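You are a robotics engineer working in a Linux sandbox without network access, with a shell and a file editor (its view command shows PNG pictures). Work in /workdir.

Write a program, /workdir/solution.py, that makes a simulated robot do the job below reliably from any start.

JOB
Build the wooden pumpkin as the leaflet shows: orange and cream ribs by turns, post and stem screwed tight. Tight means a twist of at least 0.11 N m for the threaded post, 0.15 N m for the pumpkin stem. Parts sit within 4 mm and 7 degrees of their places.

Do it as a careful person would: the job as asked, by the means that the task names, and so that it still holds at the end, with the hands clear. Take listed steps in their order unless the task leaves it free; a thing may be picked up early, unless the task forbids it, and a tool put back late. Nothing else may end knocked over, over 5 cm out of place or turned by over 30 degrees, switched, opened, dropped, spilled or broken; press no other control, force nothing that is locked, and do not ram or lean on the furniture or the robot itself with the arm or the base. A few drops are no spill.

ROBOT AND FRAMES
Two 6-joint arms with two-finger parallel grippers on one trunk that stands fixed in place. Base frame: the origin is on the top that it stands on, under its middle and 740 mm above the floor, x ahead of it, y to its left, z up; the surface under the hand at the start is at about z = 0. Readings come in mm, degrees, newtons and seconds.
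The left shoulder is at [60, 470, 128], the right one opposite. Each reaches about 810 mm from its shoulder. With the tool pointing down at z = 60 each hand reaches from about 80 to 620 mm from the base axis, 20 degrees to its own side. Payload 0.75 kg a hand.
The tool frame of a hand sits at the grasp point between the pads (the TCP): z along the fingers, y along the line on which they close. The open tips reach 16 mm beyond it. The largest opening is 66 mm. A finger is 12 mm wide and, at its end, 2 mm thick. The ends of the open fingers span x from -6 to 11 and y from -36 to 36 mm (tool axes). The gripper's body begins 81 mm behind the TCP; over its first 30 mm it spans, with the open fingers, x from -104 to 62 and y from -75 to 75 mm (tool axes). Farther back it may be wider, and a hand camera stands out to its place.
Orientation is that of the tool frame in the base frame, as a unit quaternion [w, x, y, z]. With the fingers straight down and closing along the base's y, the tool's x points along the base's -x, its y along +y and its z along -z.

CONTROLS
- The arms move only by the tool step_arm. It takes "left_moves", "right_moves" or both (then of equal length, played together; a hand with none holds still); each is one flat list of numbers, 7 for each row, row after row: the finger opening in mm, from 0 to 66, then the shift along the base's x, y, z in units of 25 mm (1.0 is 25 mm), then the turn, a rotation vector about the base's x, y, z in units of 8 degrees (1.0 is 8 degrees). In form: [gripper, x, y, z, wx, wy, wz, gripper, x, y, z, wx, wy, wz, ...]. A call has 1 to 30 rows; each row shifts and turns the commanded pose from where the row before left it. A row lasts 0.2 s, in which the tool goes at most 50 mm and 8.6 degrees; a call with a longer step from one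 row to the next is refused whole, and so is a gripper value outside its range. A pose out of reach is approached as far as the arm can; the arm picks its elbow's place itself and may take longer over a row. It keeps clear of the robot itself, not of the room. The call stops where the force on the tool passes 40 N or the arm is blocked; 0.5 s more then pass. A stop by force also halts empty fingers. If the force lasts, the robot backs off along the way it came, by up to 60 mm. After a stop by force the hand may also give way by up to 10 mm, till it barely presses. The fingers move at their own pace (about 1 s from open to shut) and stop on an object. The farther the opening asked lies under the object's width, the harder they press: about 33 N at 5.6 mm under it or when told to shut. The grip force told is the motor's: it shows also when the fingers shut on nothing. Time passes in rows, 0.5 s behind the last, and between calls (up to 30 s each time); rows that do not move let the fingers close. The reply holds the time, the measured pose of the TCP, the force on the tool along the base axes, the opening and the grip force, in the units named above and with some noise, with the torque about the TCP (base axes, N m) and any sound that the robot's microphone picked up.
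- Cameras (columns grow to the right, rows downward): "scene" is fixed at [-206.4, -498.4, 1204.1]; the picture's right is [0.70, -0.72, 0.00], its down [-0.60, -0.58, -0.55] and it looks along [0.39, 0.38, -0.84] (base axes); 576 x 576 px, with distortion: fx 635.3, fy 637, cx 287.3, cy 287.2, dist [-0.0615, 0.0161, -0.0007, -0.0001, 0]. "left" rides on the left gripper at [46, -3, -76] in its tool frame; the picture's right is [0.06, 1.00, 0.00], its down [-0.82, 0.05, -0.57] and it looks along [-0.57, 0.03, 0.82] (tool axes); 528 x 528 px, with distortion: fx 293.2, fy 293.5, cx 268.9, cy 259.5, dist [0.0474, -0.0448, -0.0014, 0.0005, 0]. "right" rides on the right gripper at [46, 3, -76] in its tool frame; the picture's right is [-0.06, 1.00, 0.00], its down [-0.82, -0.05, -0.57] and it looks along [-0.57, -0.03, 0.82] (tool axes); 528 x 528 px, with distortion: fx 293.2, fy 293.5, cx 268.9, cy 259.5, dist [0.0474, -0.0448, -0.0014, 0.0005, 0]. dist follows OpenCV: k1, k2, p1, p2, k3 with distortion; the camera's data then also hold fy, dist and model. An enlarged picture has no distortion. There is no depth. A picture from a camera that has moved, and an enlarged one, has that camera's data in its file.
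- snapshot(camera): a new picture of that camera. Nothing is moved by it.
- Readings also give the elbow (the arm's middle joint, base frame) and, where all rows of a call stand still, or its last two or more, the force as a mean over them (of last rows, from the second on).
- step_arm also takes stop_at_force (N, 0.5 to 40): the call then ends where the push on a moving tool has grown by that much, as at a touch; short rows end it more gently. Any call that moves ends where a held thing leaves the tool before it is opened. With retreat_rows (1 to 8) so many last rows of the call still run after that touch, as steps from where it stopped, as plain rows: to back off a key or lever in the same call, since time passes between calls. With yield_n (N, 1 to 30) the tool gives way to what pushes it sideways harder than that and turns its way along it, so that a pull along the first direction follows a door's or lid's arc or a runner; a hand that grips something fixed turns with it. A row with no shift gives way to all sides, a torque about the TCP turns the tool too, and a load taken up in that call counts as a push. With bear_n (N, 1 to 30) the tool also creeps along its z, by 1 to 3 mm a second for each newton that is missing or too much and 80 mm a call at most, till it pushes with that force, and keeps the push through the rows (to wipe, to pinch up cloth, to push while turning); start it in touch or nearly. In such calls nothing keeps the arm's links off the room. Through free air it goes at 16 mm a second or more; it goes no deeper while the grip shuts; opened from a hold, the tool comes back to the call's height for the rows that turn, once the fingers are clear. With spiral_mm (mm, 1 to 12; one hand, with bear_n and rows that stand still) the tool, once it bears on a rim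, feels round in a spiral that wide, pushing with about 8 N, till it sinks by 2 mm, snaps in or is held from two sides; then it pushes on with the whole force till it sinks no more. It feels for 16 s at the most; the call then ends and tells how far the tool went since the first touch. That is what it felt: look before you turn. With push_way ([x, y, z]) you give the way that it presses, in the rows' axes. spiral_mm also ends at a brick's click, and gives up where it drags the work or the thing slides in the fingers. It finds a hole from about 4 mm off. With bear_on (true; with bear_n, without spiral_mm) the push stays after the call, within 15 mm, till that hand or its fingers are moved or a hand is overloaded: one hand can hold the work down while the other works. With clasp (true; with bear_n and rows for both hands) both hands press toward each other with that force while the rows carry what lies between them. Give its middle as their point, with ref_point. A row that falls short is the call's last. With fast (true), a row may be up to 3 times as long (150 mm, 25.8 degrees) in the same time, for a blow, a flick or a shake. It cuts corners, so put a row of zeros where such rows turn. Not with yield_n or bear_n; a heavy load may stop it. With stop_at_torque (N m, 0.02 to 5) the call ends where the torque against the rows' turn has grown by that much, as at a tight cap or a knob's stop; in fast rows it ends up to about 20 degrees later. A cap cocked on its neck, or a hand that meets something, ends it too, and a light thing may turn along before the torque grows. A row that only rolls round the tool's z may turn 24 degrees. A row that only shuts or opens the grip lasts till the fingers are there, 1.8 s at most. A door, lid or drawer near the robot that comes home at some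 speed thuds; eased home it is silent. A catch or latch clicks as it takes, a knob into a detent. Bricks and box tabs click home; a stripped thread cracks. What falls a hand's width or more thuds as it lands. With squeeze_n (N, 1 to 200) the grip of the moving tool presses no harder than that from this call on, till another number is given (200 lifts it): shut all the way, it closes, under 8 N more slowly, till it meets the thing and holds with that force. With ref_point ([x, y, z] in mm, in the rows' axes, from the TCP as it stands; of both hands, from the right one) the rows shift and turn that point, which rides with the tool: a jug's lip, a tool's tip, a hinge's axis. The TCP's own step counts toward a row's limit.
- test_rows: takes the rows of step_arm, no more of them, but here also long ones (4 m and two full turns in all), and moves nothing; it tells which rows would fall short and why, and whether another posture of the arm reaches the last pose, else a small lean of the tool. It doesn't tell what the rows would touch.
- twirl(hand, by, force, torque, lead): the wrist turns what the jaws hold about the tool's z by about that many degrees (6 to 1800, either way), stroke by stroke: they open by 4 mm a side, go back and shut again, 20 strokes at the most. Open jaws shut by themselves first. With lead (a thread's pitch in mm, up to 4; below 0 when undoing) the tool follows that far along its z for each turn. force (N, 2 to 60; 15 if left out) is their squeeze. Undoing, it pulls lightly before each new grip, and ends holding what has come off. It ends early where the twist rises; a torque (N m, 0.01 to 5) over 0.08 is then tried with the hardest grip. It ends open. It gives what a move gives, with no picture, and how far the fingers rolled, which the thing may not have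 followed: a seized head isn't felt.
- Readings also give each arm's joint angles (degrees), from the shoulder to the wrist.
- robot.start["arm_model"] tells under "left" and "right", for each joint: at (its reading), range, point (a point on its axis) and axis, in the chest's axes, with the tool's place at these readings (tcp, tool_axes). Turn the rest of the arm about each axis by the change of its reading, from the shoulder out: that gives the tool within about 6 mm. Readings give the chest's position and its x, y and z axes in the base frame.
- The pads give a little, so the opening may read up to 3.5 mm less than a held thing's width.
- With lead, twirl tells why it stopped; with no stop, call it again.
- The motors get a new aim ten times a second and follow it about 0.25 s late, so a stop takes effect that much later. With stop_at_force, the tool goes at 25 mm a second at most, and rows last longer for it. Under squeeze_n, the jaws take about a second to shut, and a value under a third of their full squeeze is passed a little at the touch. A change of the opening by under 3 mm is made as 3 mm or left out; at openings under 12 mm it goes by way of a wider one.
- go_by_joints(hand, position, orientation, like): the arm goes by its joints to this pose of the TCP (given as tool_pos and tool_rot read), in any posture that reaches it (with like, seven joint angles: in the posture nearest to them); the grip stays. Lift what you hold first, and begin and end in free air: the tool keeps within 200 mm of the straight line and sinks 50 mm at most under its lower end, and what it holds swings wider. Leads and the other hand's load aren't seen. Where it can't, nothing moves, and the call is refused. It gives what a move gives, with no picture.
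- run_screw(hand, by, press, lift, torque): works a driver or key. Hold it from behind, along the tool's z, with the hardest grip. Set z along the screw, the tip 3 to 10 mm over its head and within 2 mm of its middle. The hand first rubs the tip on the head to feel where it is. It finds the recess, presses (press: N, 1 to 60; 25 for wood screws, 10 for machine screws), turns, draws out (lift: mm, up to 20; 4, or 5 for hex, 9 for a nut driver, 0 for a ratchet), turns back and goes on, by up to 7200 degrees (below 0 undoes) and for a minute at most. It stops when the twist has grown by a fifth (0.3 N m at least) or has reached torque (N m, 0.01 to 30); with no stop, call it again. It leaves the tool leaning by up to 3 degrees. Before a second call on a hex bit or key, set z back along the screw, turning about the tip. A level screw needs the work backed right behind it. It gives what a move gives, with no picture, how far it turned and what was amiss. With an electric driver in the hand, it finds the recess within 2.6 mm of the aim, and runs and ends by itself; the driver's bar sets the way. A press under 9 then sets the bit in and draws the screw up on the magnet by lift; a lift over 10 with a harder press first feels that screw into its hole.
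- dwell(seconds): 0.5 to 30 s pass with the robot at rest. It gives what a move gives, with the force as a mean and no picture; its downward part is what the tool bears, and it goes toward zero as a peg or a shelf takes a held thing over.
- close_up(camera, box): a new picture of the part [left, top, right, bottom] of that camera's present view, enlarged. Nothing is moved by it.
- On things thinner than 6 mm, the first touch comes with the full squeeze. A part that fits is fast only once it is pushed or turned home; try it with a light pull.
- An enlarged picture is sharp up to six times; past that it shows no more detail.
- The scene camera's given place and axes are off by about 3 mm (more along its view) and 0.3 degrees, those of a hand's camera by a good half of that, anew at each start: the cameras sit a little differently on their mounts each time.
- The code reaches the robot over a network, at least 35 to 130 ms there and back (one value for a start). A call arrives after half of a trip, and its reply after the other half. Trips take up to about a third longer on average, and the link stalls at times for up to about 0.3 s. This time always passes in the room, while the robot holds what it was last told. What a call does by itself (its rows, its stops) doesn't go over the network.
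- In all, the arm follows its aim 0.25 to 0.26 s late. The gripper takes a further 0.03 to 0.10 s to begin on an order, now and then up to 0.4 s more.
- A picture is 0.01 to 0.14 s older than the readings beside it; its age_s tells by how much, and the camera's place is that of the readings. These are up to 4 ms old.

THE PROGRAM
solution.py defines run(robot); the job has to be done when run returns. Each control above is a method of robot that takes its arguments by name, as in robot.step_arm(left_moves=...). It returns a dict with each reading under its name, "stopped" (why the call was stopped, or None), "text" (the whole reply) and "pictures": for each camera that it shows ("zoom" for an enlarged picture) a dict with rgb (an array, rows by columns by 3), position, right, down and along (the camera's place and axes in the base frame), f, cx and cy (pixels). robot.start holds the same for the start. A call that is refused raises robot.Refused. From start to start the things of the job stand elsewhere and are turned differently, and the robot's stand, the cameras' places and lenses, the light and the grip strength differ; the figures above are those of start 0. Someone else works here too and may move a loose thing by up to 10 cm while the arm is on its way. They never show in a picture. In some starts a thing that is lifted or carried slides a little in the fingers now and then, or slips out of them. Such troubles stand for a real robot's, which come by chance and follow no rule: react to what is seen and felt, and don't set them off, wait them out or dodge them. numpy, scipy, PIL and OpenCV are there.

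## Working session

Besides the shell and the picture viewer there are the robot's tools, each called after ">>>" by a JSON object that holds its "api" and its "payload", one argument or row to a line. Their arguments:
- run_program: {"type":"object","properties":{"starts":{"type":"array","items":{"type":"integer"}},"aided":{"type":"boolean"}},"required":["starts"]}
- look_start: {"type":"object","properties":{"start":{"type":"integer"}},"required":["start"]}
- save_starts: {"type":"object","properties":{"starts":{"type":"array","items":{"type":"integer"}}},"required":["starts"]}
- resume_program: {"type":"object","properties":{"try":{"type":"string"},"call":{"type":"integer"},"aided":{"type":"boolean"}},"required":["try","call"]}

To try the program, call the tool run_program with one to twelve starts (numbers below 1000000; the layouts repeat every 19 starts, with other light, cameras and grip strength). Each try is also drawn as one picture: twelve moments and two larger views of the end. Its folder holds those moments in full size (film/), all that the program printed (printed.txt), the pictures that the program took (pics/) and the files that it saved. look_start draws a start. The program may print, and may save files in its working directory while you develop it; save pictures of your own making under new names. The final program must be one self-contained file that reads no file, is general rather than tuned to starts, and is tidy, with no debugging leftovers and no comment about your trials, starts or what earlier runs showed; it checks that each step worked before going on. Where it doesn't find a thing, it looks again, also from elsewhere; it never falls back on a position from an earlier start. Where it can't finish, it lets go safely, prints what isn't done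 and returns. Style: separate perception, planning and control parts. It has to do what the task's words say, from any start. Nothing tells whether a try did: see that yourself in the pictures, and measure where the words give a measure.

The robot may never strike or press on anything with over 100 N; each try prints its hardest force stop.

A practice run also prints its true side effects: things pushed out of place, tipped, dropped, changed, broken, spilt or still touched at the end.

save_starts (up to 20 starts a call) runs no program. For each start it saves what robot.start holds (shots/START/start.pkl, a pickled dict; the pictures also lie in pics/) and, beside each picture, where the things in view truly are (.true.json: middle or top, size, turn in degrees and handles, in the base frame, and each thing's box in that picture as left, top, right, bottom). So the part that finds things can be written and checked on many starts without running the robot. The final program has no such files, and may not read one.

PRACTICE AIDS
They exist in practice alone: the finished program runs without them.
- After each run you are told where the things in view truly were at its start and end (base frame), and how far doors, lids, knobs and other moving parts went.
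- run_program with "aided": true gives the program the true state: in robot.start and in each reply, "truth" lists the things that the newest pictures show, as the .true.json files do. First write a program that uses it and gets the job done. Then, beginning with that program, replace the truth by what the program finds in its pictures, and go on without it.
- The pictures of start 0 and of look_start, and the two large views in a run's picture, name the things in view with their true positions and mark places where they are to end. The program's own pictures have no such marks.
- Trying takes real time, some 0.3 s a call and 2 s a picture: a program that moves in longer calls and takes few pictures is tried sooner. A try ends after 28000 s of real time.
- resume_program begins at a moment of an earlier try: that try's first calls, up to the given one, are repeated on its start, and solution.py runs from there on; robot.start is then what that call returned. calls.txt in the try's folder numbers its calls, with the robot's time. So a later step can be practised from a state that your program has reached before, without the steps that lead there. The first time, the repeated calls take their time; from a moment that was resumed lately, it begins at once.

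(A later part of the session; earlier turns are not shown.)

```bash
cd /workdir && cat src/d_vision.py src/e_search.py dbg.py
```

```text
# =====================================================================================
# Perception: pictures, and fitting shapes to their edges
# =====================================================================================

class Frame:
    """A pose that rides on a parent frame."""

    def __init__(self, local, parent=None):
        self.local, self.parent = local, parent

    def world(self):
        return self.local if self.parent is None else self.parent.world() @ self.local

    def put(self, place):
        self.local = place if self.parent is None else inverse(self.parent.world()) @ place

    def attach(self, parent):
        place, self.parent = self.world(), parent
        self.put(place)

    def chain(self):
        return [self] + ([] if self.parent is None else self.parent.chain())


class Body:
    """A shape of one material on a frame."""

    def __init__(self, shape, frame, material=None):
        self.shape, self.frame, self.material = shape, frame, material

    def world(self):
        return self.frame.world()


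def picture_pose(picture):
    return pose(squared_up(np.c_[picture["right"], picture["down"], picture["along"]]), picture["position"])


def sample(image, pixels):
    """The values of an image at any array of pixels."""
    count = pixels.size // 2
    grid = np.zeros((count // 64 + 1, 64, 2), np.float32)
    grid.reshape(-1, 2)[:count] = pixels.reshape(-1, 2)
    values = cv2.remap(image, grid, None, cv2.INTER_LINEAR, borderMode=cv2.BORDER_REPLICATE)
    return values.reshape(-1, *image.shape[2:])[:count].reshape(pixels.shape[:-1] + image.shape[2:])


class View:
    """One picture, its lens, and the frame of the camera that took it."""
    GREY = np.array([0.13, -0.06])
    COLOURS = {"table": (0, 0, 0), "paper": (0.35, 0.14, -0.09), "pine": (0, 0.31, -0.36), "cream": (0, 0.25, -0.29),
               "walnut": (-0.35, 0.41, -0.35), "bark": (-0.5, 0.34, -0.42), "orange": (-0.4, 0.69, -0.71),
               "green": (-0.45, 0.03, -0.49)}

    def __init__(self, picture, frame, table_colour=None):
        self.rgb, self.frame = picture["rgb"], frame
        self.size = np.array(self.rgb.shape[1::-1])
        self.focal = np.array([picture["f"], picture.get("fy", picture["f"])], float)
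        self.centre = np.array([picture["cx"], picture["cy"]], float)
        self.distortion = np.array(picture.get("dist", np.zeros(5)), float)
        logs = np.log(cv2.GaussianBlur(self.rgb.astype(np.float32), (0, 0), 0.6) + 10)
        red, green, blue = np.moveaxis(logs, -1, 0)
        self.features = np.dstack([0.35 * red + 0.5 * green + 0.15 * blue, red - green, blue - green])
        self.table_colour = self.find_table_colour() if table_colour is None else table_colour
        self.masks = {}

    def find_table_colour(self):
        """Lightness, redness and blueness of the table top, against which all colours are judged."""
        pixels = self.project(np.mgrid[60:560:10, -560:560:10, 0:1].reshape(3, -1).T)
        colours = sample(self.features, pixels[self.contains(pixels)])
        coolness = colours[:, 2] - colours[:, 1]
        return np.median(colours[coolness >= np.percentile(coolness, 90) - 0.08], 0)

    def mask(self, material):
        """How much each pixel looks like this material, from 0 to 1."""
        if material not in self.masks:
            colour = np.array(self.COLOURS[material])
            hue, depth = unit(colour[1:] - self.GREY), length(colour[1:] - self.GREY)
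            scales = np.array([[1 / 0.45, 0, 0], [0, *hue / (0.025 + 0.17 * depth)],
                               [0, *hue[::-1] * [-1, 1] / (0.027 + 0.05 * depth)]], np.float32)
            apart = (((self.features - (self.table_colour + colour).astype(np.float32)) @ scales.T) ** 2).sum(-1)
            self.masks[material] = 1 / (1 + (apart / 5) ** 3)
        return self.masks[material]

    def eye(self):
        return self.frame.world()[:3, 3]

    def project(self, points, own=np.eye(4)):
        """The pixels of points given in the pose `own`."""
        seen = carry(inverse(self.frame.world()) @ own, points)
        flat = np.clip(seen[..., :2] / np.maximum(seen[..., 2:], 1e-3), -20, 20)
        if self.distortion.any():
            k1, k2, p1, p2, _ = self.distortion
            x, y = flat[..., 0], flat[..., 1]
            r2 = np.minimum(x * x + y * y, 1.7)
            flat = flat * (1 + r2 * (k1 + k2 * r2))[..., None] + np.stack(
                [2 * p1 * x * y + p2 * (r2 + 2 * x * x), p1 * (r2 + 2 * y * y) + 2 * p2 * x * y], -1)
        return flat * self.focal + self.centre

    def contains(self, pixels, border=3):
        return ((pixels >= border) & (pixels <= self.size - 1 - border)).all(-1)

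    def scale(self, point):
        """Pixels to the millimetre at a point."""
        return self.focal[0] / max(carry(inverse(self.frame.world()), point)[2], 1.0)

    def covered(self, bodies=(), balls=()):
        """Which pixels show one of these bodies or balls (x, y, z, radius)."""
        result = np.zeros(self.rgb.shape[:2], np.uint8)
        ahead = inverse(self.frame.world())
        for body in bodies:
            if carry(ahead @ body.world(), body.shape.middle)[2] > body.shape.radius / 2:
                for facet in itertools.chain(*(self.project(group, body.world()) for group in body.shape.facets)):
                    cv2.fillPoly(result, [np.round(facet).astype(np.int32)], 1)
        for *middle, radius in balls:
            if carry(ahead, middle)[2] > 1.2 * radius:
                cv2.circle(result, np.round(self.project(middle)).astype(int), round(radius * self.scale(middle)), 1, -1)
        return result > 0


class Blockers:
    """The bodies, and the balls (x, y, z, radius) of the arms, that may stand in a camera's way."""

    def __init__(self, bodies=(), balls=np.zeros((0, 4))):
        self.bodies, self.balls = bodies, balls

    def hide(self, points, eye, owner=None, margin=1.0):
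        balls = self.balls[length(self.balls[:, :3] - eye) > self.balls[:, 3] + 4]
        middles, rays = balls[:, :3] - eye, points - eye
        along = np.clip(unit(rays) @ middles.T, 0, length(rays)[:, None])
        apart = (middles ** 2).sum(1) + along * (along - 2 * unit(rays) @ middles.T)
        result = (apart < (balls[:, 3] + margin) ** 2).any(1)
        for body in self.bodies:
            shape, into = body.shape, inverse(body.world())
            grow = -0.6 if body is owner else margin
            starts = carry(into, points)
            ways = carry(into, eye) - starts
            ways = np.where(np.abs(ways) < 1e-6, 1e-6, ways)
            one, other = (shape.low - grow - starts) / ways, (shape.high + grow - starts) / ways
            enter = np.maximum(np.minimum(one, other).max(1), (0 if body is owner else 4 * margin) / length(ways))
            leave = np.minimum(np.maximum(one, other).min(1), 1)
            crossing = np.flatnonzero((enter < leave) & ~result)
            if len(crossing):
                steps = enter[crossing, None] + (leave - enter)[crossing, None] * np.linspace(0.02, 0.98, 24)
                inside = shape.distance(starts[crossing, None] + steps[..., None] * ways[crossing, None]) < grow
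                result[crossing] = inside.any(1)
        return result


def edges_seen(shape, eye):
    """The edge points that face an eye, given in the shape's frame; the ways out across them; the outer ones."""
    toward = unit(eye - shape.points)
    facing_a, facing_b = (shape.normal_a * toward).sum(1), (shape.normal_b * toward).sum(1)
    rim = shape.kinds >= Shape.HOLE
    outer = ~rim & ((facing_a > 0) != (facing_b > 0))
    crease = (shape.kinds == Shape.SHARP) & (np.minimum(facing_a, facing_b) > 0.2)
    index = np.flatnonzero((outer | crease | (rim & (facing_a > 0.15)))
                           & (np.abs((shape.directions * toward).sum(1)) < 0.97))
    outward = shape.normal_b[index] + shape.normal_a[index] * ~rim[index, None]
    across = unit(np.cross(shape.directions[index], toward[index]))
    return index, across * np.where((across * outward).sum(1) < 0, -1, 1)[:, None], outer[index]


class Contour:
    """The edge points of a body that one view should show, and where the picture has them."""
    STEP = 0.5

    def __init__(self, body, view, blockers):
        self.body, self.view = body, view
        shape, own = body.shape, body.world()
        index, across, outer = edges_seen(shape, carry(inverse(own), view.eye()))
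        lifted = shape.points[index] + 1.5 * (shape.kinds[index, None] >= Shape.HOLE) * shape.normal_a[index]
        shown = view.contains(view.project(shape.points[index], own))
        shown[shown] = ~blockers.hide(carry(own, lifted[shown]), view.eye(), owner=body)
        self.index, self.across, self.outer = index[shown], across[shown], outer[shown]
        self.points, self.directions = shape.points[self.index], shape.directions[self.index]
        self.dark, self.rim = shape.kinds[self.index] == Shape.HOLE, shape.kinds[self.index] >= Shape.HOLE
        self.scale = view.scale(carry(own, shape.middle))
        self.tolerance = max(1.3, 0.5 * self.scale, view.focal[0] / 1500)

    def match(self, millimetres):
        """Look across each edge point, this far to either side, for the edge in the picture."""
        view, own = self.view, self.body.world()
        self.reach = reach = np.clip(millimetres * self.scale, 2, 40)
        pixels = view.project(self.points, own)
        ways = unit(view.project(self.points + 0.2 * self.directions, own) - pixels)
        normals = np.c_[ways[:, 1], -ways[:, 0]]
        normals *= np.sign(((view.project(self.points + 0.2 * self.across, own) - pixels) * normals).sum(1))[:, None]
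        offsets = np.arange(-np.ceil(reach) - 2.5, np.ceil(reach) + 2.6, self.STEP)
        lines = pixels[:, None] + offsets[:, None] * normals[:, None]
        profile = sum(sample(view.features, lines + side * ways[:, None]) for side in (-1.2, 0, 1.2)) / 3
        step = profile[:, 7:-3] - profile[:, 3:-7]
        contrast = np.where(self.dark[:, None], np.maximum(step[..., 0], 0), length(step * [1.0, 2.5, 1.5]))
        score = contrast / (contrast + 0.15)
        if self.body.material:
            likeness = sample(view.mask(self.body.material), lines)
            inside, outside = likeness[:, 1:-9], likeness[:, 9:-1]
            score *= np.where(self.rim[:, None], 0.4 + 0.6 * outside,
                              (0.3 + 0.7 * inside) * np.where(self.outer[:, None], 1 - 0.3 * outside, 0.7))
        offsets = offsets[5:-5]
        peak = np.zeros(contrast.shape, bool)
        peak[:, 1:-1] = (contrast[:, 1:-1] >= contrast[:, :-2]) & (contrast[:, 1:-1] > contrast[:, 2:])
        score *= peak & (contrast > 0.05)
        rows, best = np.arange(len(pixels)), np.argmax(score * np.exp(-0.7 * (offsets / reach) ** 2), 1)
        left, middle, right = (contrast[rows, np.clip(best + k, 0, len(offsets) - 1)] for k in (-1, 0, 1))
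        nudge = np.clip(0.5 * (left - right) / np.minimum(left - 2 * middle + right, -1e-6), -0.5, 0.5)
        self.normals, self.strength = normals, score[rows, best]
        self.found = pixels + normals * (offsets[best] + self.STEP * nudge)[:, None]

    def misses(self):
        return ((self.found - self.view.project(self.points, self.body.world())) * self.normals).sum(1)

    def hits(self):
        return (np.abs(self.misses()) < self.tolerance) & (self.strength > 0.12)

    def slopes(self, frames):
        """How the edge points move across their edges, in pixels, as each of the frames shifts and turns."""
        camera, places = self.view.frame.world(), carry(self.body.world(), self.points)
        seen = carry(inverse(camera), places)
        scaled = self.normals * self.view.focal / seen[:, 2:]
        pull = np.c_[scaled, -(scaled * seen[:, :2]).sum(1) / seen[:, 2]] @ camera[:3, :3].T
        result = np.zeros((len(places), len(frames), 6))
        for k, frame in enumerate(frames):
            sign = (frame in self.body.frame.chain()) - (frame in self.view.frame.chain())
            if sign:
                own = frame.world()
                result[:, k] = sign * TWIST_UNITS * np.c_[pull @ own[:3, :3],
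                                                          np.cross(places - own[:3, 3], pull) @ own[:3, :3]]
        return result.reshape(len(places), -1)


class Fit:
    """Moves frames till the bodies' edges lie on the edges in all the views.

    `slacks` tells for each frame that may move how far off it may be, in mm and degrees of its own axes.
    `reach` is how many mm off the edges may be at first.
    """

    def __init__(self, views, bodies, slacks, blockers, reach=6.0):
        self.frames, self.starts = list(slacks), [frame.local for frame in slacks]
        self.changes = np.zeros((len(slacks), 6))
        self.prior = 1 / np.maximum(np.concatenate(list(slacks.values())), 1e-3) ** 2
        reaches = [0.8, 0.8]
        while reaches[0] < reach:
            reaches.insert(0, 1.5 * reaches[0])
        for count, reach in enumerate(reaches):
            if count % 3 == 0:
                contours = [Contour(body, view, blockers) for view in views for body in bodies]
                self.contours = [contour for contour in contours if len(contour.points)]
            for contour in self.contours:
                contour.match(reach)
            for share in (1.5, 1.0, 0.7):
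                self._improve(share)

    def _improve(self, share):
        matrix, vector = np.diag(self.prior), -self.prior * self.changes.ravel()
        for contour in self.contours:
            misses, slopes, limit = contour.misses(), contour.slopes(self.frames), share * contour.reach
            weights = 2 * contour.strength * np.maximum(1 - (misses / limit) ** 2, 0) ** 2 / max(1.0, limit / 2) ** 2
            matrix += slopes.T @ (weights[:, None] * slopes)
            vector += slopes.T @ (weights * misses)
        self.information = matrix
        self.changes += np.linalg.solve(matrix, vector).reshape(-1, 6)
        for frame, start, change in zip(self.frames, self.starts, self.changes):
            frame.local = start @ from_twist(change)

    def support(self, *bodies, view=None, rims=False):
        """The share of some bodies' outlines, or of their holes' rims, that lies on an edge; few points count less."""
        hits = np.concatenate([np.zeros(8)] + [c.hits()[c.rim if rims else c.outer] for c in self.contours
                                               if c.body in bodies and view in (None, c.view)])
        return hits.mean()


# =====================================================================================
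# Perception: searching a picture for a thing by its colour and outline
# =====================================================================================

def first(items):
    return items[0]


def ranked(scored):
    return sorted(scored, key=first, reverse=True)


def thinned(values, most):
    return values[np.linspace(0, len(values) - 1, min(most, len(values))).astype(int)]
< truncated lines 288-302 >
...f.view, places[len(places) // 2], [], []
        for body, offset in zip(self.bodies, self.offsets):
            shape, own = body.shape, typical @ offset
            index, across, outer = edges_seen(shape, carry(inverse(own), view.eye()))
            edge, across = thinned(shape.points[index[outer]], 40), thinned(across[outer], 40)
            margin = max(blur, 1.5 / view.scale(carry(own, shape.middle)))
            inside = np.r_[edge - min(margin, (shape.high - shape.low).min() / 2) * across, thinned(shape.skin, 20)]
            points = carry(offset, np.r_[inside, edge + 1.3 * margin * across])
            pixels = view.project(points @ np.swapaxes(places[:, :3, :3], 1, 2) + places[:, None, :3, 3])
            likeness = sample(self.masks[body.material], pixels)
            counts = view.contains(pixels, 0) * np.maximum(1 - sample(self.unseen, pixels), likeness)
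            means = [(likeness * counts)[:, part].sum(1) / (0.75 * counts[:, part].sum(1) + 0.25 * count)
                     for part, count in ((slice(len(inside)), len(inside)), (slice(len(inside), None), len(edge) + 1))]
            scores.append(means[0] * (1 - means[1]))
            weights.append(np.sqrt(shape.radius))
        return np.average(scores, 0, weights)

    def on_ground(self, rests, area):
        """Scores and poses, best first, among the poses `rests` moved about an area: its middle and half sizes."""
        view, body, spots, found = self.view, self.bodies[0], ground_spots(*area, self.step), []
        middle = carry(rests[0] @ self.offsets[0], body.shape.middle)
        width = int(np.clip(1.2 * body.shape.radius * view.scale(spots.mean(0)), 3, 99))
        pixels = view.project(spots + middle * UP)
        likely = sample(cv2.blur(self.masks[body.material], (width, width)), pixels) > 0.08
        spots = spots[likely & view.contains(pixels, -width)]
        tiles = np.round(spots[:, :2] / (0.3 * view.eye()[2]))
        for tile in np.unique(tiles, axis=0):
            near = spots[(tiles == tile).all(1)]
            for rest in rests:
                places = np.repeat(rest[None], len(near), 0)
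                places[:, :3, 3] += near
                scores = self.rate(places, 0.6 * self.step)
                found.append((scores.max(), places[scores.argmax()]))
        return ranked(found)


def polish(searches, place, steps, pivot=np.eye(4), rounds=3):
    """Improve a pose by ever smaller `steps` along and about the axes of `pivot`, a pose in its own frame."""
    steps = np.array(steps, float)
    twists = np.array(list(itertools.product(*((-1, 0, 1) if step else (0,) for step in steps))))
    for _ in range(rounds):
        moves = np.array([pivot @ from_twist(twist * steps) @ inverse(pivot) for twist in twists])
        for _ in range(4):
            scores = np.mean([search.rate(place @ moves, 0.7 * steps[:3].max()) for search in searches], 0)
            if scores.max() <= scores[len(moves) // 2]:
                break
            place = place @ moves[scores.argmax()]
        steps /= 2
    return scores.max(), place


def distinct(places):
    """These poses without those that are nearly the same as an earlier one."""
    return [place for count, place in enumerate(places)
            if all(length(to_twist(inverse(other) @ place)) > 6 for other in places[:count])]


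def ground_spots(middle, half_sizes, step):
    xs, ys = (np.arange(-(half // step), half // step + 1) * step + at for at, half in zip(middle, half_sizes))
    return np.stack(np.broadcast_arrays(xs[:, None], ys, 0.0), -1).reshape(-1, 3)


def slot_bearing(view, place, radius, heights, count):
    """The turn about z that puts the x axis of `place` on one of `count` evenly spread holes."""
    angles, height = np.arange(0, 360, 1.0), max(heights, key=lambda height: height * place[2, 2])
    ring = np.c_[np.cos(angles * DEG), np.sin(angles * DEG), 0 * angles]
    pixels = view.project(np.array([ring * radius * part + height * UP for part in (0.88, 1, 1.12)]), place)
    colours = sample(view.features, pixels)
    around = np.median([np.roll(colours, round(by / radius), 1) for by in np.linspace(-700, 700, 9)], 0)
    odd = np.minimum(length(colours - around), 0.6) * view.contains(pixels)
    folded = odd.mean(0).reshape(count, -1).mean(0)
    return float(np.argmax(sum(np.roll(folded, by) for by in range(-int(160 / radius), int(160 / radius) + 1))))


def find_leaflet(view, unseen):
    """The outline of all the ground that the leaflet covers in this view, if it shows."""
    step = 5.0
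    spots = ground_spots((550, 0), (200, 500), step)
    pixels = view.project(spots)
    light = view.features[..., 0] > view.table_colour[0] + 0.1
    paper = (sample(view.mask("paper") * (light & ~unseen), pixels) > 0.5) & view.contains(pixels)
    paper = paper.reshape(len(np.unique(spots[:, 0])), -1).astype(np.uint8)
    count, labels, sizes, _ = cv2.connectedComponentsWithStats(cv2.morphologyEx(paper, cv2.MORPH_OPEN, np.ones((4, 4))))
    large = [k for k in range(1, count) if sizes[k, cv2.CC_STAT_AREA] * step ** 2 > 3000]
    if not large:
        return None
    return cv2.convexHull(spots[np.isin(labels, large).ravel(), :2].astype(np.float32))[:, 0].astype(float)



# ---- development aids ----
import time as _time, pickle as _pickle, os as _os, traceback as _tb
np.set_printoptions(linewidth=220, suppress=True, precision=2)
class _D: fuse=None; drops=0; chance=0; rng=np.random.default_rng(1); n=0; truth={}; t0=_time.process_time(); clock=0; pics=0; log=[]; cell=None; save=True; seen={}; watch=('green crown','threaded post','pumpkin stem','round pumpkin base')
import builtins as _b
def _log(*a):
    with open('log.txt','a') as f: _b.print(*a,file=f)
def print(*a,**k): _log(*a); _b.print(*a)
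def say(*a): _log(f"[{_D.n:3d} {_D.clock:5.0f}s cpu{_time.process_time()-_D.t0:4.0f}]", *a)
class Spy:
    def __init__(s, robot): s.r=robot; s.start=robot.start; s.Refused=robot.Refused; s._truth(robot.start)
    def _truth(s, r):
        t=r.get('truth')
        if t:
            _D.truth=t['things'] if isinstance(t,dict) else t
            for x in _D.truth:
                if x['name'] in _D.watch:
                    now=(*np.round(x['centre']).astype(int).tolist(),round(x['yaw']),round(x['tilt'])); old=_D.seen.get(x['name'],(9999,)*5)
                    if now[3]!=old[3] or np.abs(np.subtract(now,old)).max()>1: _D.seen[x['name']]=now; say('      TRUE',x['name'],now)
    def _sabotage(s,name,k):
        key=next((a for a in k if a.endswith('_moves')),None)
        arm=_D.cell and key and next(a for a in _D.cell.arms if key.startswith(a.side))
        if name!='step_arm' or not arm or not arm.part or _D.fuse is None or k[key][0]>1: return None
        rows=len(k[key])//7
        if _D.fuse>=rows: _D.fuse-=rows; return None
        head=k[key][:7*_D.fuse]; _D.fuse=None; _D.drops+=1; wide=min(66.0,arm.gap+6)
        mv=k[key][len(head):len(head)+14]; mv[0::7]=[wide]*(len(mv)//7)
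        s.r.step_arm(**{key:(head+mv)[-210:]}); s.r.step_arm(**{key:[wide,0,0,0,0,0,0]}); z=-arm.tool.world()[:3,2]
        r=s.r.step_arm(**{key:[0.0,0,0,0,0,0,0]}); _D.n+=2; r['stopped']='SABOTAGE '+arm.part.name+f' at {arm.part.world()[:3,3].round()}'
        return r
    def __getattr__(s, name):
        def call(**k):
            r=s._sabotage(name,k) or getattr(s.r,name)(**k); _D.n+=1; _D.clock=r.get('clock',_D.clock); s._truth(r); _D.last=r
            if 'right_ft_torque' in r: _D.move=r
            if r.get('stopped'): say('STOPPED',name,r['stopped'])
            for a in r:
                if a not in('stopped','text','truth','pictures','taken','clock') and not a.startswith(('left_','right_','chest')) and 'joints allow' not in a and 'times;' not in a: say('NOTE',name,a,':',r[a])
            return r
        return call
def _overlay(fit,view,size=528):
    im=view.rgb.copy(); 
    for c in fit.contours:
        if c.view is not view: continue
        uv=view.project(c.points,c.body.world())
        for p,o in zip(uv,c.hits()): cv2.circle(im,tuple(np.round(p*16).astype(int)),14,(0,255,0) if o else (255,0,255),-1,cv2.LINE_AA,4)
    return cv2.resize(im,(size,size),interpolation=cv2.INTER_AREA)
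_Fit=Fit
class Fit(_Fit):
    def __init__(s,views,bodies,slacks,blockers,reach=6.0):
        _Fit.__init__(s,views,bodies,slacks,blockers,reach)
        names={}
        if _D.cell:
            names={t.frame:t.name for t in _D.cell.world.things}
            for a in _D.cell.arms: names[a.tool]=a.side; names[a.pads]='pads'
        _D.pics+=1; tag=f'f{_D.n:04d}_{_D.pics}'
        big=[(names.get(f,'cam'),c) for f,c in zip(s.frames,s.changes) if np.abs(c).max()>0.6]
        say('  fit',tag,' '.join(f"{names.get(b.frame,'?').split()[-1]}:"+'/'.join(f'{s.support(b,view=v):.2f}' for v in views) for b in bodies if b.material),'|',' '.join(f'{n}{np.round(c,1)}' for n,c in big))
        if _D.save: cv2.imwrite(tag+'.jpg',np.hstack([_overlay(s,v) for v in views])[...,::-1],[cv2.IMWRITE_JPEG_QUALITY,88])
_cell_init=Cell.__init__
def _ci(s,robot): _D.cell=s; _cell_init(s,robot)
Cell.__init__=_ci
def trace(cls,*names):
    for name in names:
        def wrap_(f,name=name):
            def g(s,*a,**k):
                say(name,*[getattr(x,'name',getattr(x,'side','')) for x in (s,*a) if hasattr(x,'name') or hasattr(x,'side')])
                try: return f(s,*a,**k)
                except Trouble as e: say('TROUBLE in',name,':',e); raise
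            return g
        setattr(cls,name,wrap_(getattr(cls,name)))
def truth(*words):
    for t in _D.truth:
        if any(w in t['name'] for w in words): say('  truth',t['name'],t['centre'],'yaw',t['yaw'],'tilt',t['tilt'],t['foot_top_z'])
def show_world(cell):
    for t in cell.world.things:
        if t.frame.parent is None: say('  world',t.name,t.world()[:3,3],round(bearing(t.world()[:,0]),1),'MISSING' if t in cell.world.missing else '')
_learn=Calibration.learn
def _le(s,*a):
    _learn(s,*a); say('  calib',np.array([length(w@to_twist(b@s.chain.tool(s.true(r))@s.mount)) for r,b,w in s.sightings]),s.values[[1,2,3,4,5,18,19,20,21,22,23]])
Calibration.learn=_le
def dump(cell,name):
    """checkpoint of the program's knowledge"""
    w=cell.world; frames=[t.frame for t in w.things]+[a.pads for a in cell.arms]
    st=dict(things=[(t.frame.local,None if t.frame.parent is None else frames.index(t.frame.parent)) for t in w.things],missing=[w.things.index(t) for t in w.missing],
        fixtures=w.fixtures[3:] and [(b.shape.facets[0][0][:,:2],b.shape.far) for b in w.fixtures[3:]],scene=cell.eyes.scene.frame.local,
        arms=[dict(d={k:getattr(a,k) for k in('fix','opening','command','in_step','wanted','play','most_play','owed','read','gap')},cal=a.calibration.values,pads=a.pads.local,colour=cell.eyes.cameras[a].lens.table_colour,
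                   part=a.part and w.things.index(a.part),grasp=a.grasp and tuple(a.grasp)) for a in cell.arms],mounted={w.things.index(t):x for t,x in w.mounted.items()},shares={w.things.index(t):x for t,x in cell.shares.items()})
    _pickle.dump(st,open(name+'.pkl','wb')); say('CHECKPOINT',name,'call',_D.n)
def load(cls,robot,start,path):
    spy=Spy(robot); spy.start=_pickle.load(open(f'/workdir/shots/{start}/start.pkl','rb')); cell=cls(spy); st=_pickle.load(open(path,'rb'))
    w=cell.world; frames=[t.frame for t in w.things]+[a.pads for a in cell.arms]
    for t,(l,p) in zip(w.things,st['things']): t.frame.local=l; t.frame.parent=None if p is None else frames[p]
    w.missing=[w.things[k] for k in st['missing']]
    for o,h in st['fixtures']: w.place_leaflet(o)
    cell.eyes.scene.frame.local=st['scene']; w.mounted={w.things[k]:x for k,x in st['mounted'].items()}; cell.shares={w.things[k]:x for k,x in st['shares'].items()}
    for a,d in zip(cell.arms,st['arms']):
        a.__dict__.update(d['d']); a.calibration.adopt(np.r_[d['cal'],np.zeros(24-len(d['cal']))]); a.pads.local=d['pads']; cell.eyes.cameras[a].lens.table_colour=d['colour']
        a.part=None if d['part'] is None else w.things[d['part']]; a.grasp=d['grasp'] and Grasp(*(*d['grasp'],True)[:4]); a.refresh()
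    return cell
_creep=Arm.creep; _D.creeps=[]
def _cr(s,step,point=(0,0,0),free=False):
    c0,r0,p0=s.command,s.read,carry(s.tool.world(),point); _creep(s,step,point,free)
    _D.creeps.append((_D.n,s.side,free,c0,r0,s.command,s.read,np.array(step,float),carry(s.tool.world(),point)-p0,s.most_play))
    if len(_D.creeps)%20==0: _pickle.dump(_D.creeps,open('creeps.pkl','wb'))
Arm.creep=_cr
def after(cls,name,show):
    f=getattr(cls,name)
    def g(s,*a,**k):
        n=_D.n; r=f(s,*a,**k); t=show(s,r,_D.n-n,*a,**k)
        if t: say(*t)
        return r
    setattr(cls,name,g)
def _rel(part,onto,seat): return to_twist(inverse(onto.world()@seat)@part.world())
after(Hands,'gauge',lambda s,sup,n,part,onto,seat,loose=():('   gauge',s.offset(part,onto,seat),_rel(part,onto,seat)[3:],f'sup {sup:.2f}',*[to_twist(a.pads.local) for a in s.arms if a.part]))
after(Hands,'press_in',lambda s,r,n,arm,*a:('   pressed',round(r,1),'calls',n,arm.force,arm.most_play))
after(Hands,'off_seat',lambda s,r,n,part,onto,seat:('   OFFSEAT',part.name,r))
def _yaw(n): return next((t['yaw'] for t in _D.truth if t['name']==n),np.nan)
def _true_crown(): return wrap(_yaw('green crown')-_yaw('orange rib'),90)
after(Job,'crown_bearing',lambda s,r,n:('   CROWN',round(r,1),'true',_true_crown()))
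after(Hands,'screw_down',lambda s,r,n,part,*a:('   SCREWED',part.name,round(r,3)))
after(Planner,'route',lambda s,r,n,part,*a:('   ROUTE',part.name,[(l.arm.side,round(float(l.cost),1),np.round(l.grasp.place[:3,3]).tolist(),round(180-tilt(l.grasp.place))) for l in r]))
after(Eyes,'confirm',lambda s,r,n,cam,t,p,least=0:('   confirm',[c.name for c in cam],t.name,round(float(r),2),'askew' if t.askew else '',t.world()[:3,3],round(tilt(t.world()))))
after(Hands,'stroke',lambda s,r,n,arm,fr:('   stroke',round(r[0],3),r[1],'friction',round(fr,3),'calls',n,'gap',arm.gap))
after(Arm,'take',lambda s,r,n,*a:('   took',s.gap,_D.move[s.side+'_finger_force']))
trace(Hands,'pick','hover','release','screw_down')
def _fuse(s,r,n,part,g):
    _D.fuse=int(_D.rng.integers(2,75)) if _D.rng.random()<_D.chance and not getattr(part,'dropped',0) else None
    if _D.fuse: part.dropped=1
after(Arm,'take',_fuse)
def _found(s,r,n,cam,view,t,area):
    if r and t.kind.grasps:
        mid=carry(t.world(),t.body.shape.middle); near=[x for x in _D.truth if t.name.split()[-1] in x['name']]
        x=min(near,key=lambda x:length(x['centre']-mid),default=None)
        return ('   SPOT',cam.name,t.name,'askew' if t.askew else '',mid.round(),round(tilt(t.world())),'true',x and (x['centre'],x['tilt'],x['foot_top_z']))
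after(Eyes,'spot',_found)
_rate=Search.rate
def _hr(s,arm,holder,by):
    out=[]
    def rate(x,p,b): r=_rate(x,p,b); out.append(r.round(2)); return r
    Search.rate=rate
    try: r=_has(s,arm,holder,by)
    finally: Search.rate=_rate
    say('   RISEN',holder.name,r,*out); return r
_has=Eyes.has_risen; Eyes.has_risen=_hr
```

```bash
cd /workdir && cat src/c_kit.py src/f_world.py && grep -nE "CROWN|crown|CHECKPOINT" runs/042_start16/log.txt | cut -c1-220 | sed -n 1,70p
```

```text
# =====================================================================================
# The kit. Ribs and leaves have their origin on the tenon's shoulder and x pointing outward,
# the base has its origin in the middle of its top, and all else in the middle of its foot.
# =====================================================================================

BASE_TOP, SLOT_RADIUS, STUD_HEIGHT = 24.0, 70.0, 14.0
POST_WOOD, POST_HEIGHT = 126.0, 150.0
CROWN_SEAT, CROWN_HEIGHT, CROWN_RECESS, LEAF_RADIUS = 118.0, 21.0, 8.0, 21.0
RIB_TENON, LEAF_TENON = 16.0, 12.0
HOLDER_TOP, HOLDER_PITCH, POST_FOOT = 22.0, 44.0, 6.0
THREAD_TRAVEL, LEAFLET_HEIGHT = 5.5, 240.0
POST_TWIST, STEM_TWIST = 0.11, 0.15

BASE = Lathe([(97.4, -BASE_TOP + 1), (97.4, 0)], spacing=5.0)
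for _slot in range(8):
    BASE.add_hole(rectangle(SLOT_RADIUS - 14.3, SLOT_RADIUS + 14.3, -3.3, 3.3), turn(z=45 * _slot))
STUD = Lathe([(3.9, 0), (3.9, STUD_HEIGHT - 1), (2.9, STUD_HEIGHT)], spacing=1.5, sides=24)
POST = Lathe([(10, 0), (10, 23), (8.7, 28), (10, 33), (10, 88), (8.7, 93), (10, 98), (10, POST_WOOD)], spacing=2.0)
POST_STUD = Lathe([(3.9, POST_WOOD), (3.9, POST_HEIGHT - 1), (2.9, POST_HEIGHT)], spacing=1.5, sides=24)
CROWN = Lathe([(25.5, CROWN_RECESS), (25.5, 0), (27.5, 0), (28.9, 1.4), (28.9, CROWN_HEIGHT - 1.2),
               (27.7, CROWN_HEIGHT)], spacing=2.0)
for _face in (shift(z=CROWN_HEIGHT - 0.8), shift(z=CROWN_RECESS) @ turn(x=180)):
    CROWN.add_hole(circle(4.6), _face, kind=Shape.OPENING)
    for _slot in range(2):
        CROWN.add_hole(rectangle(LEAF_RADIUS - 4.9, LEAF_RADIUS + 4.9, -2.8, 2.8), _face @ turn(z=180 * _slot),
                       spacing=1.0, kind=Shape.OPENING)
STEM = Lathe([(12.2, 0), (12.2, 11), (10.3, 28), (7.8, 44)], spacing=1.5)
RIB = plate([
    (13, -15.6), (13.9, -14.7), (13.9, 0.2), (22.1, 6), (29.1, 13.4), (34.6, 22.1), (38.7, 31.6), (41.4, 41.3),
    (42.7, 51.5), (42.9, 61.8), (41.9, 72.1), (39.7, 82), (36.1, 91.6), (31.3, 100.4), (25, 108.3), (17.9, 115),
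    (9.5, 120.6), (0, 125), (-10, 127.5), (-20.3, 127.8), (-30, 124.4), (-36.6, 115.8), (-46.9, 115.8),
    (-46.9, 123.2), (-49, 125.8), (-56, 125.8), (-56, 100.4), (-35, 102.8), (-25.2, 103.5), (-14.5, 103),
    (-4.5, 100), (3.8, 93.8), (10.1, 85.1), (14.3, 75.2), (16.4, 64.9), (16.6, 54.1), (15.3, 43.4), (12.4, 32.8),
    (7.9, 22.8), (2.1, 13.6), (-5.1, 5.9), (-13.9, -0.3), (-13.9, -14.7), (-13, -15.6)], 6.0, spacing=2.5)
LEAF = plate([
    (3.5, -12), (4.5, -11), (4.5, 0), (6.6, 0), (15.1, 13.8), (18.3, 10.7), (21.6, 1.4), (26.2, 9.8), (25.8, 14.6),
    (35.7, 10.4), (37.6, 13.8), (49.2, 15.3), (41.4, 20.8), (41.2, 24.6), (32.1, 27.6), (43.6, 32.9), (41.2, 36),
    (45.6, 47.1), (34.1, 44.1), (31.3, 47.2), (24.7, 37.1), (22.9, 45.4), (19.4, 46), (14.5, 55.2), (11.3, 43.3),
    (7.7, 41.8), (10.9, 31.4), (6.1, 32.4), (-2.3, 28.9), (6.1, 24.6), (8.7, 21), (-3.9, 7.5), (-5.6, 0),
    (-4.5, 0), (-4.5, -11), (-3.5, -12)], 5.2, spacing=1.5)
LONG_RACK, SHORT_RACK = rounded_block(100, 220, HOLDER_TOP), rounded_block(100, 180, HOLDER_TOP)
LEAF_BLOCK = rounded_block(60, 90, HOLDER_TOP)


# =====================================================================================
# What is known of the table
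# =====================================================================================

Grasp = namedtuple("Grasp", "place width cost firm")


def grasp(x, z, lean, width, cost=0.0, heading=0.0):
    """Both ways round of a grasp that closes along y and comes from above, leaning toward +x."""
    return [Grasp(turn(z=heading) @ shift(x, 0, z) @ turn(y=180 + lean) @ turn(z=flip), width,
                  cost + (min(abs(lean), 90) / 35) ** 2, True) for flip in (0, 180)]


def edge_grasps(x, z, across, width):
    """Grasps with the fingertips on the edges of a plate that lies flat; they close at an angle to its x.

    They are not firm: they serve only to lift the plate and to pass it to the other hand.
    """
    return [Grasp(shift(x, 0, z) @ turn(y=-across) @ turn(x=side) @ turn(z=flip) @ shift(z=-14.5), width, 10.0, False)
            for side in (90, -90) for flip in (90, -90)]


def spun(rest, step=15):
    return [turn(z=angle) @ rest for angle in range(0, 360, step)]


class Kind:
    """What is known of a sort of thing.

    `rests` are the poses in which it stays on the table, and `slots` the radius, the mouths' heights and
    the number of its slots.
    A part's `tip` goes in first, `depth` deep. A `round` part may be turned at will; it is screwed down the last bit.
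    """

    def __init__(self, shapes, rests, grasps=(), tip=(0, 0, 0), depth=0.0, round=False, slots=None):
        self.shapes, self.rests, self.grasps, self.slots = shapes, rests, sum(grasps, []), slots
        self.firm_grasps = [grasp for grasp in self.grasps if grasp.firm]
        self.tip, self.depth, self.round = np.array(tip, float), depth, round
        self.turns = spun(np.eye(4)) if round else [np.eye(4)]
        self.entry = depth - round * THREAD_TRAVEL
        points = np.concatenate([shape.points for shape in shapes])
        self.points = points[np.unique(np.round(points / 9), axis=0, return_index=True)[1]]


BASE_KIND = Kind([BASE, STUD], [shift(z=BASE_TOP)], slots=(SLOT_RADIUS, [0], 8))
PLATE_RESTS = spun(shift(z=3) @ turn(x=90), 12) + spun(shift(z=3) @ turn(x=-90), 12)
RIB_KIND = Kind([RIB], PLATE_RESTS, [
    *(grasp(-8, 117, lean, 6) for lean in (-30, -20, -10, 0, 10, 20, 30)),
    *(grasp(9, 108, lean, 6, 0.2) for lean in (10, 20, 30, 40, 50)),
    *(grasp(25, 86, lean, 6, 0.6) for lean in (40, 55, 70)),
    *(grasp(-28, 116, lean, 6, 1.0) for lean in (-45, -30, -15)),
    grasp(31, 58, 90, 6, 3.0), grasp(14, 17, 135, 6, 3.0), edge_grasps(29.7, 58, 0, 26.3), edge_grasps(21, 26, -27, 27)],
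    tip=(0, 0, -RIB_TENON), depth=RIB_TENON)
LEAF_KIND = Kind([LEAF], PLATE_RESTS, [
    *(grasp(20, 35, lean, 6) for lean in (-20, -10, 0, 10, 20)),
    *(grasp(27, 32, lean, 6, 0.3) for lean in (30, 45, 60)),
    *(grasp(16 + lean / 5, 49, lean, 6, 2.0) for lean in (-10, 5, 20)),
    grasp(33, 24, 90, 6, 2.0), grasp(43, 17, 105, 6, 3.0), grasp(0, 0, 180, 6, 3.0), grasp(-2, -3, 215, 6, 3.0),
    edge_grasps(6.5, 10, -38, 12)],
    tip=(0, 0, -LEAF_TENON), depth=LEAF_TENON)
POST_KIND = Kind([POST, POST_STUD], spun(shift(z=10) @ turn(y=90), 10), [
    *(grasp(0, 114, lean, 20) for lean in (0, 10, 20, 30)),
    *(grasp(8, height, lean, 20, 1.0) for height in (45, 75) for lean in (60, 75, 90))],
    depth=STUD_HEIGHT, round=True)
STEM_KIND = Kind([STEM], [np.eye(4), *spun(shift(z=12.5) @ turn(y=96), 24)], [
    *(grasp(0, 25, lean, 23) for lean in (0, 10, 20, 30)),
    *(grasp(7, 14, lean, 24, 1.0) for lean in (60, 75, 90, 105))],
    depth=POST_HEIGHT - CROWN_SEAT - CROWN_HEIGHT, round=True)
CROWN_KIND = Kind([CROWN], [np.eye(4), shift(z=CROWN_HEIGHT) @ turn(x=180)], [
    grasp(8 * np.sin(lean * DEG), 13 + 8 * np.cos(lean * DEG), lean, 58, 0, heading)
    for heading in np.arange(0, 360, 11.25) for lean in (0, 15, 30, 45, 90, 180)],
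    tip=(0, 0, CROWN_RECESS), depth=POST_HEIGHT - POST_WOOD, slots=(LEAF_RADIUS, [CROWN_HEIGHT, CROWN_RECESS], 2))


class Thing:
    """A part, a holder or the base. Things that stand in another one, or are held, ride on its frame.

    A part is `askew` if it neither sits in a place of its own nor lies flat on the table.
    """

    def __init__(self, name, kind, material, holder=None, along=0.0, height=0.0):
        self.name, self.kind, self.material = name, kind, material
        self.holder, self.home = holder, shift(0, along * HOLDER_PITCH, height)
        self.frame = Frame(self.home, holder and holder.frame)
        self.bodies = [Body(shape, self.frame, None if count else material) for count, shape in enumerate(kind.shapes)]
        self.body, self.askew = self.bodies[0], False

    def world(self):
        return self.frame.world()

    def points(self):
        return carry(self.world(), self.kind.points)


class World:
    """The things of the job, as far as they have been found, and the fixed obstacles."""

    def __init__(self, shoulders):
        self.base = Thing("base", BASE_KIND, "walnut")
        self.holders = long_rack, short_rack, block = [
            Thing(name, Kind([shape], spun(np.eye(4), 12)), "pine")
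            for name, shape in (("long rack", LONG_RACK), ("short rack", SHORT_RACK), ("leaf block", LEAF_BLOCK))]
        self.ribs = [Thing(f"{colour} rib", RIB_KIND, colour, rack, start + k, HOLDER_TOP)
                     for rack, start, colours in ((long_rack, -2, "orange orange cream cream"),
                                                  (short_rack, -1.5, "orange cream orange cream"))
                     for k, colour in enumerate(colours.split())]
        self.leaves = [Thing("leaf", LEAF_KIND, "green", block, along, HOLDER_TOP) for along in (-0.5, 0.5)]
        self.post = Thing("post", POST_KIND, "walnut", long_rack, 2, POST_FOOT)
        self.crown, self.stem = Thing("crown", CROWN_KIND, "green"), Thing("stem", STEM_KIND, "bark")
        self.things = [self.base, *self.holders, *self.ribs, *self.leaves, self.post, self.crown, self.stem]
        self.missing, self.mounted = self.standing(), {}
        pedestal = Lathe([(105, 0), (105, 20), (72, 30), (62, 150)], spacing=20, sides=12)
        self.fixtures = [Body(Lathe([(48, 0), (48, 70), (26, 90), (26, 900)], spacing=40, sides=12), Frame(np.eye(4))),
                         *(Body(pedestal, Frame(shift(x, y))) for x, y, _ in shoulders)]

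    def place_leaflet(self, outline):
        self.fixtures[3:] = [Body(Prism(outline, 0, LEAFLET_HEIGHT, spacing=40), Frame(np.eye(4)), "paper")]

    def standing(self):
        """The things that are neither held nor in another one."""
        return [thing for thing in self.things if thing.frame.parent is None]

    def unmount(self, thing):
        thing.askew |= thing.frame.parent is not None
        thing.frame.attach(None)
        self.mounted.pop(thing, None)

    def lose(self, thing):
        self.unmount(thing)
        if thing not in self.missing:
            self.missing.append(thing)

    def group(self, thing):
        """A thing and all that rides on it."""
        return [thing] + [other for other in self.things if other is not thing and thing.frame in other.frame.chain()]

    def carrier(self, thing):
        """The thing that stands on the table and bears this one; else this one."""
        return next((other for other in self.things if other.frame is thing.frame.chain()[-1]), thing)

    def bodies(self, without=()):
        return self.fixtures + [body for thing in self.things for body in thing.bodies
                                if thing not in without and self.carrier(thing) not in self.missing]


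2:[  0     0s cpu   0]       TRUE green crown (234, 175, 11, -101, 0)
16:[ 11     9s cpu  13]   fit f0011_8 crown:0.92 | crown[-6.  -1.5  0.   0.  -0.   6.4]
17:[ 11     9s cpu  13]   fit f0011_9 crown:0.93 | 
18:[ 11     9s cpu  13]   fit f0011_10 crown:0.92 | crown[ 3.1 -9.8  0.   0.  -0.  14.8]
19:[ 11     9s cpu  13]   fit f0011_11 crown:0.92 | 
20:[ 11     9s cpu  13]   fit f0011_12 crown:0.67 | crown[ 9.1  6.1 -0.   0.   0.  -9.4]
21:[ 11     9s cpu  13]   fit f0011_13 crown:0.70 | crown[ 0.1  0.  -0.   0.  -0.   7.1]
22:[ 11     9s cpu  13]   fit f0011_14 crown:0.68 | crown[-10.1  -1.4  -0.    0.    0.  -16.7]
23:[ 11     9s cpu  13]   fit f0011_15 crown:0.68 | crown[-0.1 -0.  -0.  -0.   0.   7.4]
24:[ 11     9s cpu  13]   fit f0011_16 crown:0.92 | crown[ 8.5 -8.6  0.   0.  -0.   6. ]
25:[ 11     9s cpu  13]   fit f0011_17 crown:0.92 | 
26:[ 11     9s cpu  13]    confirm ['scene'] crown 0.92  [223.24 171.93   0.  ] 0
27:[ 11     9s cpu  13]    SPOT scene crown  [223. 172.  11.] 0 true ([234.0, 175.0, 11.0], 0, [0.0, 21.0])
80:[ 50   118s cpu  18]   fit f0050_52 crown:0.92 | 
81:[ 50   118s cpu  18]    confirm ['scene'] crown 0.92  [223.57 172.02   0.  ] 0
82:[ 50   118s cpu  18] CHECKPOINT s00 call 50
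239:[290   383s cpu  24] CHECKPOINT s01 call 290
260:[355   444s cpu  28] CHECKPOINT s02 call 355
281:[417   510s cpu  31] CHECKPOINT s03 call 417
300:[476   577s cpu  33] CHECKPOINT s04 call 476
321:[541   651s cpu  36] CHECKPOINT s05 call 541
344:[622   756s cpu  40] CHECKPOINT s06 call 622
365:[677   813s cpu  44] CHECKPOINT s07 call 677
386:[740   888s cpu  48] CHECKPOINT s08 call 740
407:[797   948s cpu  52] CHECKPOINT s09 call 797
408:[797   948s cpu  52]    ROUTE crown [('left', 2.9, [2.0, 4.0, 20.0], 30)]
409:[797   948s cpu  52] pick crown
410:[798   953s cpu  52]       TRUE green crown (155, 189, 11, -98, 0)
411:[799   953s cpu  52]   fit f0799_125 crown:0.06 | crown[-0.5 -0.5 -0.   0.   0.   4.1]
412:[799   953s cpu  52]   fit f0799_126 crown:0.10 | crown[-1.5 -5.   0.   0.   0.  -4.2]
413:[801   958s cpu  52]   fit f0801_127 crown:0.00 | crown[-0.  -0.4 -0.  -0.   0.   1.8]
414:[801   958s cpu  52]   fit f0801_128 crown:0.00 | crown[-0.   1.2 -0.  -0.  -0.  -0.9]
415:[801   958s cpu  52] TROUBLE in pick : the crown is not where it was
416:Trouble: the crown is not where it was.
425:[809   972s cpu  53]   fit f0809_131 crown:0.90 | crown[-5.2 -3.5  0.   0.   0.  -6. ]
426:[809   972s cpu  53]   fit f0809_132 crown:0.89 | 
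427:[809   972s cpu  53]   fit f0809_133 crown:0.89 | crown[ 3.7 -4.5  0.   0.  -0.   7. ]
428:[809   972s cpu  53]   fit f0809_134 crown:0.91 | 
429:[809   972s cpu  53]   fit f0809_135 crown:0.67 | crown[-11.9   3.9   0.    0.    0.  -14.4]
430:[809   972s cpu  53]   fit f0809_136 crown:0.67 | crown[-0.  -0.  -0.  -0.   0.   4.6]
431:[809   972s cpu  53]   fit f0809_137 crown:0.67 | crown[-11.    4.9   0.    0.    0.  -20.6]
432:[809   972s cpu  53]   fit f0809_138 crown:0.67 | crown[-0.  -0.  -0.  -0.   0.   4.8]
433:[809   972s cpu  53]    confirm ['scene'] crown 0.91  [147.21 186.95  -0.  ] 0
434:[809   972s cpu  53]    SPOT scene crown  [147. 187.  10.] 0 true ([155.0, 189.0, 11.0], 0, [0.0, 21.0])
435:[812   978s cpu  54]   fit f0812_139 crown:0.80 | crown[ 1.6 -2.   0.  -0.  -0.  -3. ] left[ 0.  -0.  -1.2 -0.2  0.8 -0. ]
436:[812   978s cpu  54]   fit f0812_140 crown:0.91 | crown[ 1.   1.8 -0.  -0.   0.  -4. ] left[ 0.  -0.  -1.2  0.   0.7 -0. ]
437:[812   978s cpu  54]    confirm ['left'] crown 0.81  [144.94 186.58  -0.  ] 0
438:[812   978s cpu  54]    SPOT left crown  [145. 187.  10.] 0 true ([155.0, 189.0, 11.0], 0, [0.0, 21.0])
439:[812   978s cpu  54]    ROUTE crown [('left', 3.8, [2.0, 4.0, 20.0], 30)]
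440:[812   978s cpu  54] pick crown
441:[814   982s cpu  54]   fit f0814_141 crown:0.92 | left[-0.1  0.  -0.2  0.   0.7 -0. ]
442:[816   984s cpu  54]   fit f0816_142 crown:0.90 | crown[ 0.3 -0.5  0.  -0.   0.   1.2]
444:[824   994s cpu  54]       TRUE green crown (155, 189, 15, -98, 1)
445:[826   995s cpu  54]       TRUE green crown (155, 189, 17, -98, 0)
446:[827   996s cpu  54]       TRUE green crown (155, 190, 22, -98, 1)
447:[829   998s cpu  54]       TRUE green crown (155, 189, 26, -98, 1)
448:[830  1000s cpu  54]       TRUE green crown (155, 189, 37, -98, 1)
450:[831  1004s cpu  54]       TRUE green crown (284, -56, 183, -116, 1)
451:[834  1013s cpu  55]       TRUE green crown (285, -56, 183, -115, 1)
452:[837  1013s cpu  55]   fit f0837_143 crown:0.92/0.92/0.91 base:0.47/0.40/0.00 rib:0.20/0.80/0.80 rib:0.94/0.78/0.76 rib:0.56/0.84/0.74 rib:0.92/0.78/0.00 rib:0.59/0.00/0.81 rib:0.84/0.82/0.81 rib:0.76/0.70/0.83 rib:0
454:[838  1015s cpu  55]       TRUE green crown (276, -58, 191, -115, 0)
455:[839  1016s cpu  55]       TRUE green crown (277, -56, 194, -115, 0)
456:[841  1018s cpu  55]       TRUE green crown (277, -57, 192, -115, 1)
457:[844  1018s cpu  56]   fit f0844_144 crown:0.91/0.89/0.91 base:0.47/0.40/0.00 rib:0.20/0.79/0.80 rib:0.94/0.84/0.84 rib:0.58/0.86/0.72 rib:0.92/0.84/0.00 rib:0.59/0.00/0.80 rib:0.86/0.83/0.82 rib:0.76/0.84/0.80 rib:0
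459:[845  1020s cpu  56]       TRUE green crown (277, -57, 186, -115, 0)
460:[847  1022s cpu  56]       TRUE green crown (278, -57, 181, -115, 0)
461:[848  1022s cpu  56]       TRUE green crown (279, -58, 185, -116, 1)
462:[849  1024s cpu  56]       TRUE green crown (279, -58, 185, -115, 1)
463:[850  1024s cpu  56]       TRUE green crown (279, -58, 182, -115, 1)
464:[851  1026s cpu  56]       TRUE green crown (278, -58, 184, -115, 1)
```

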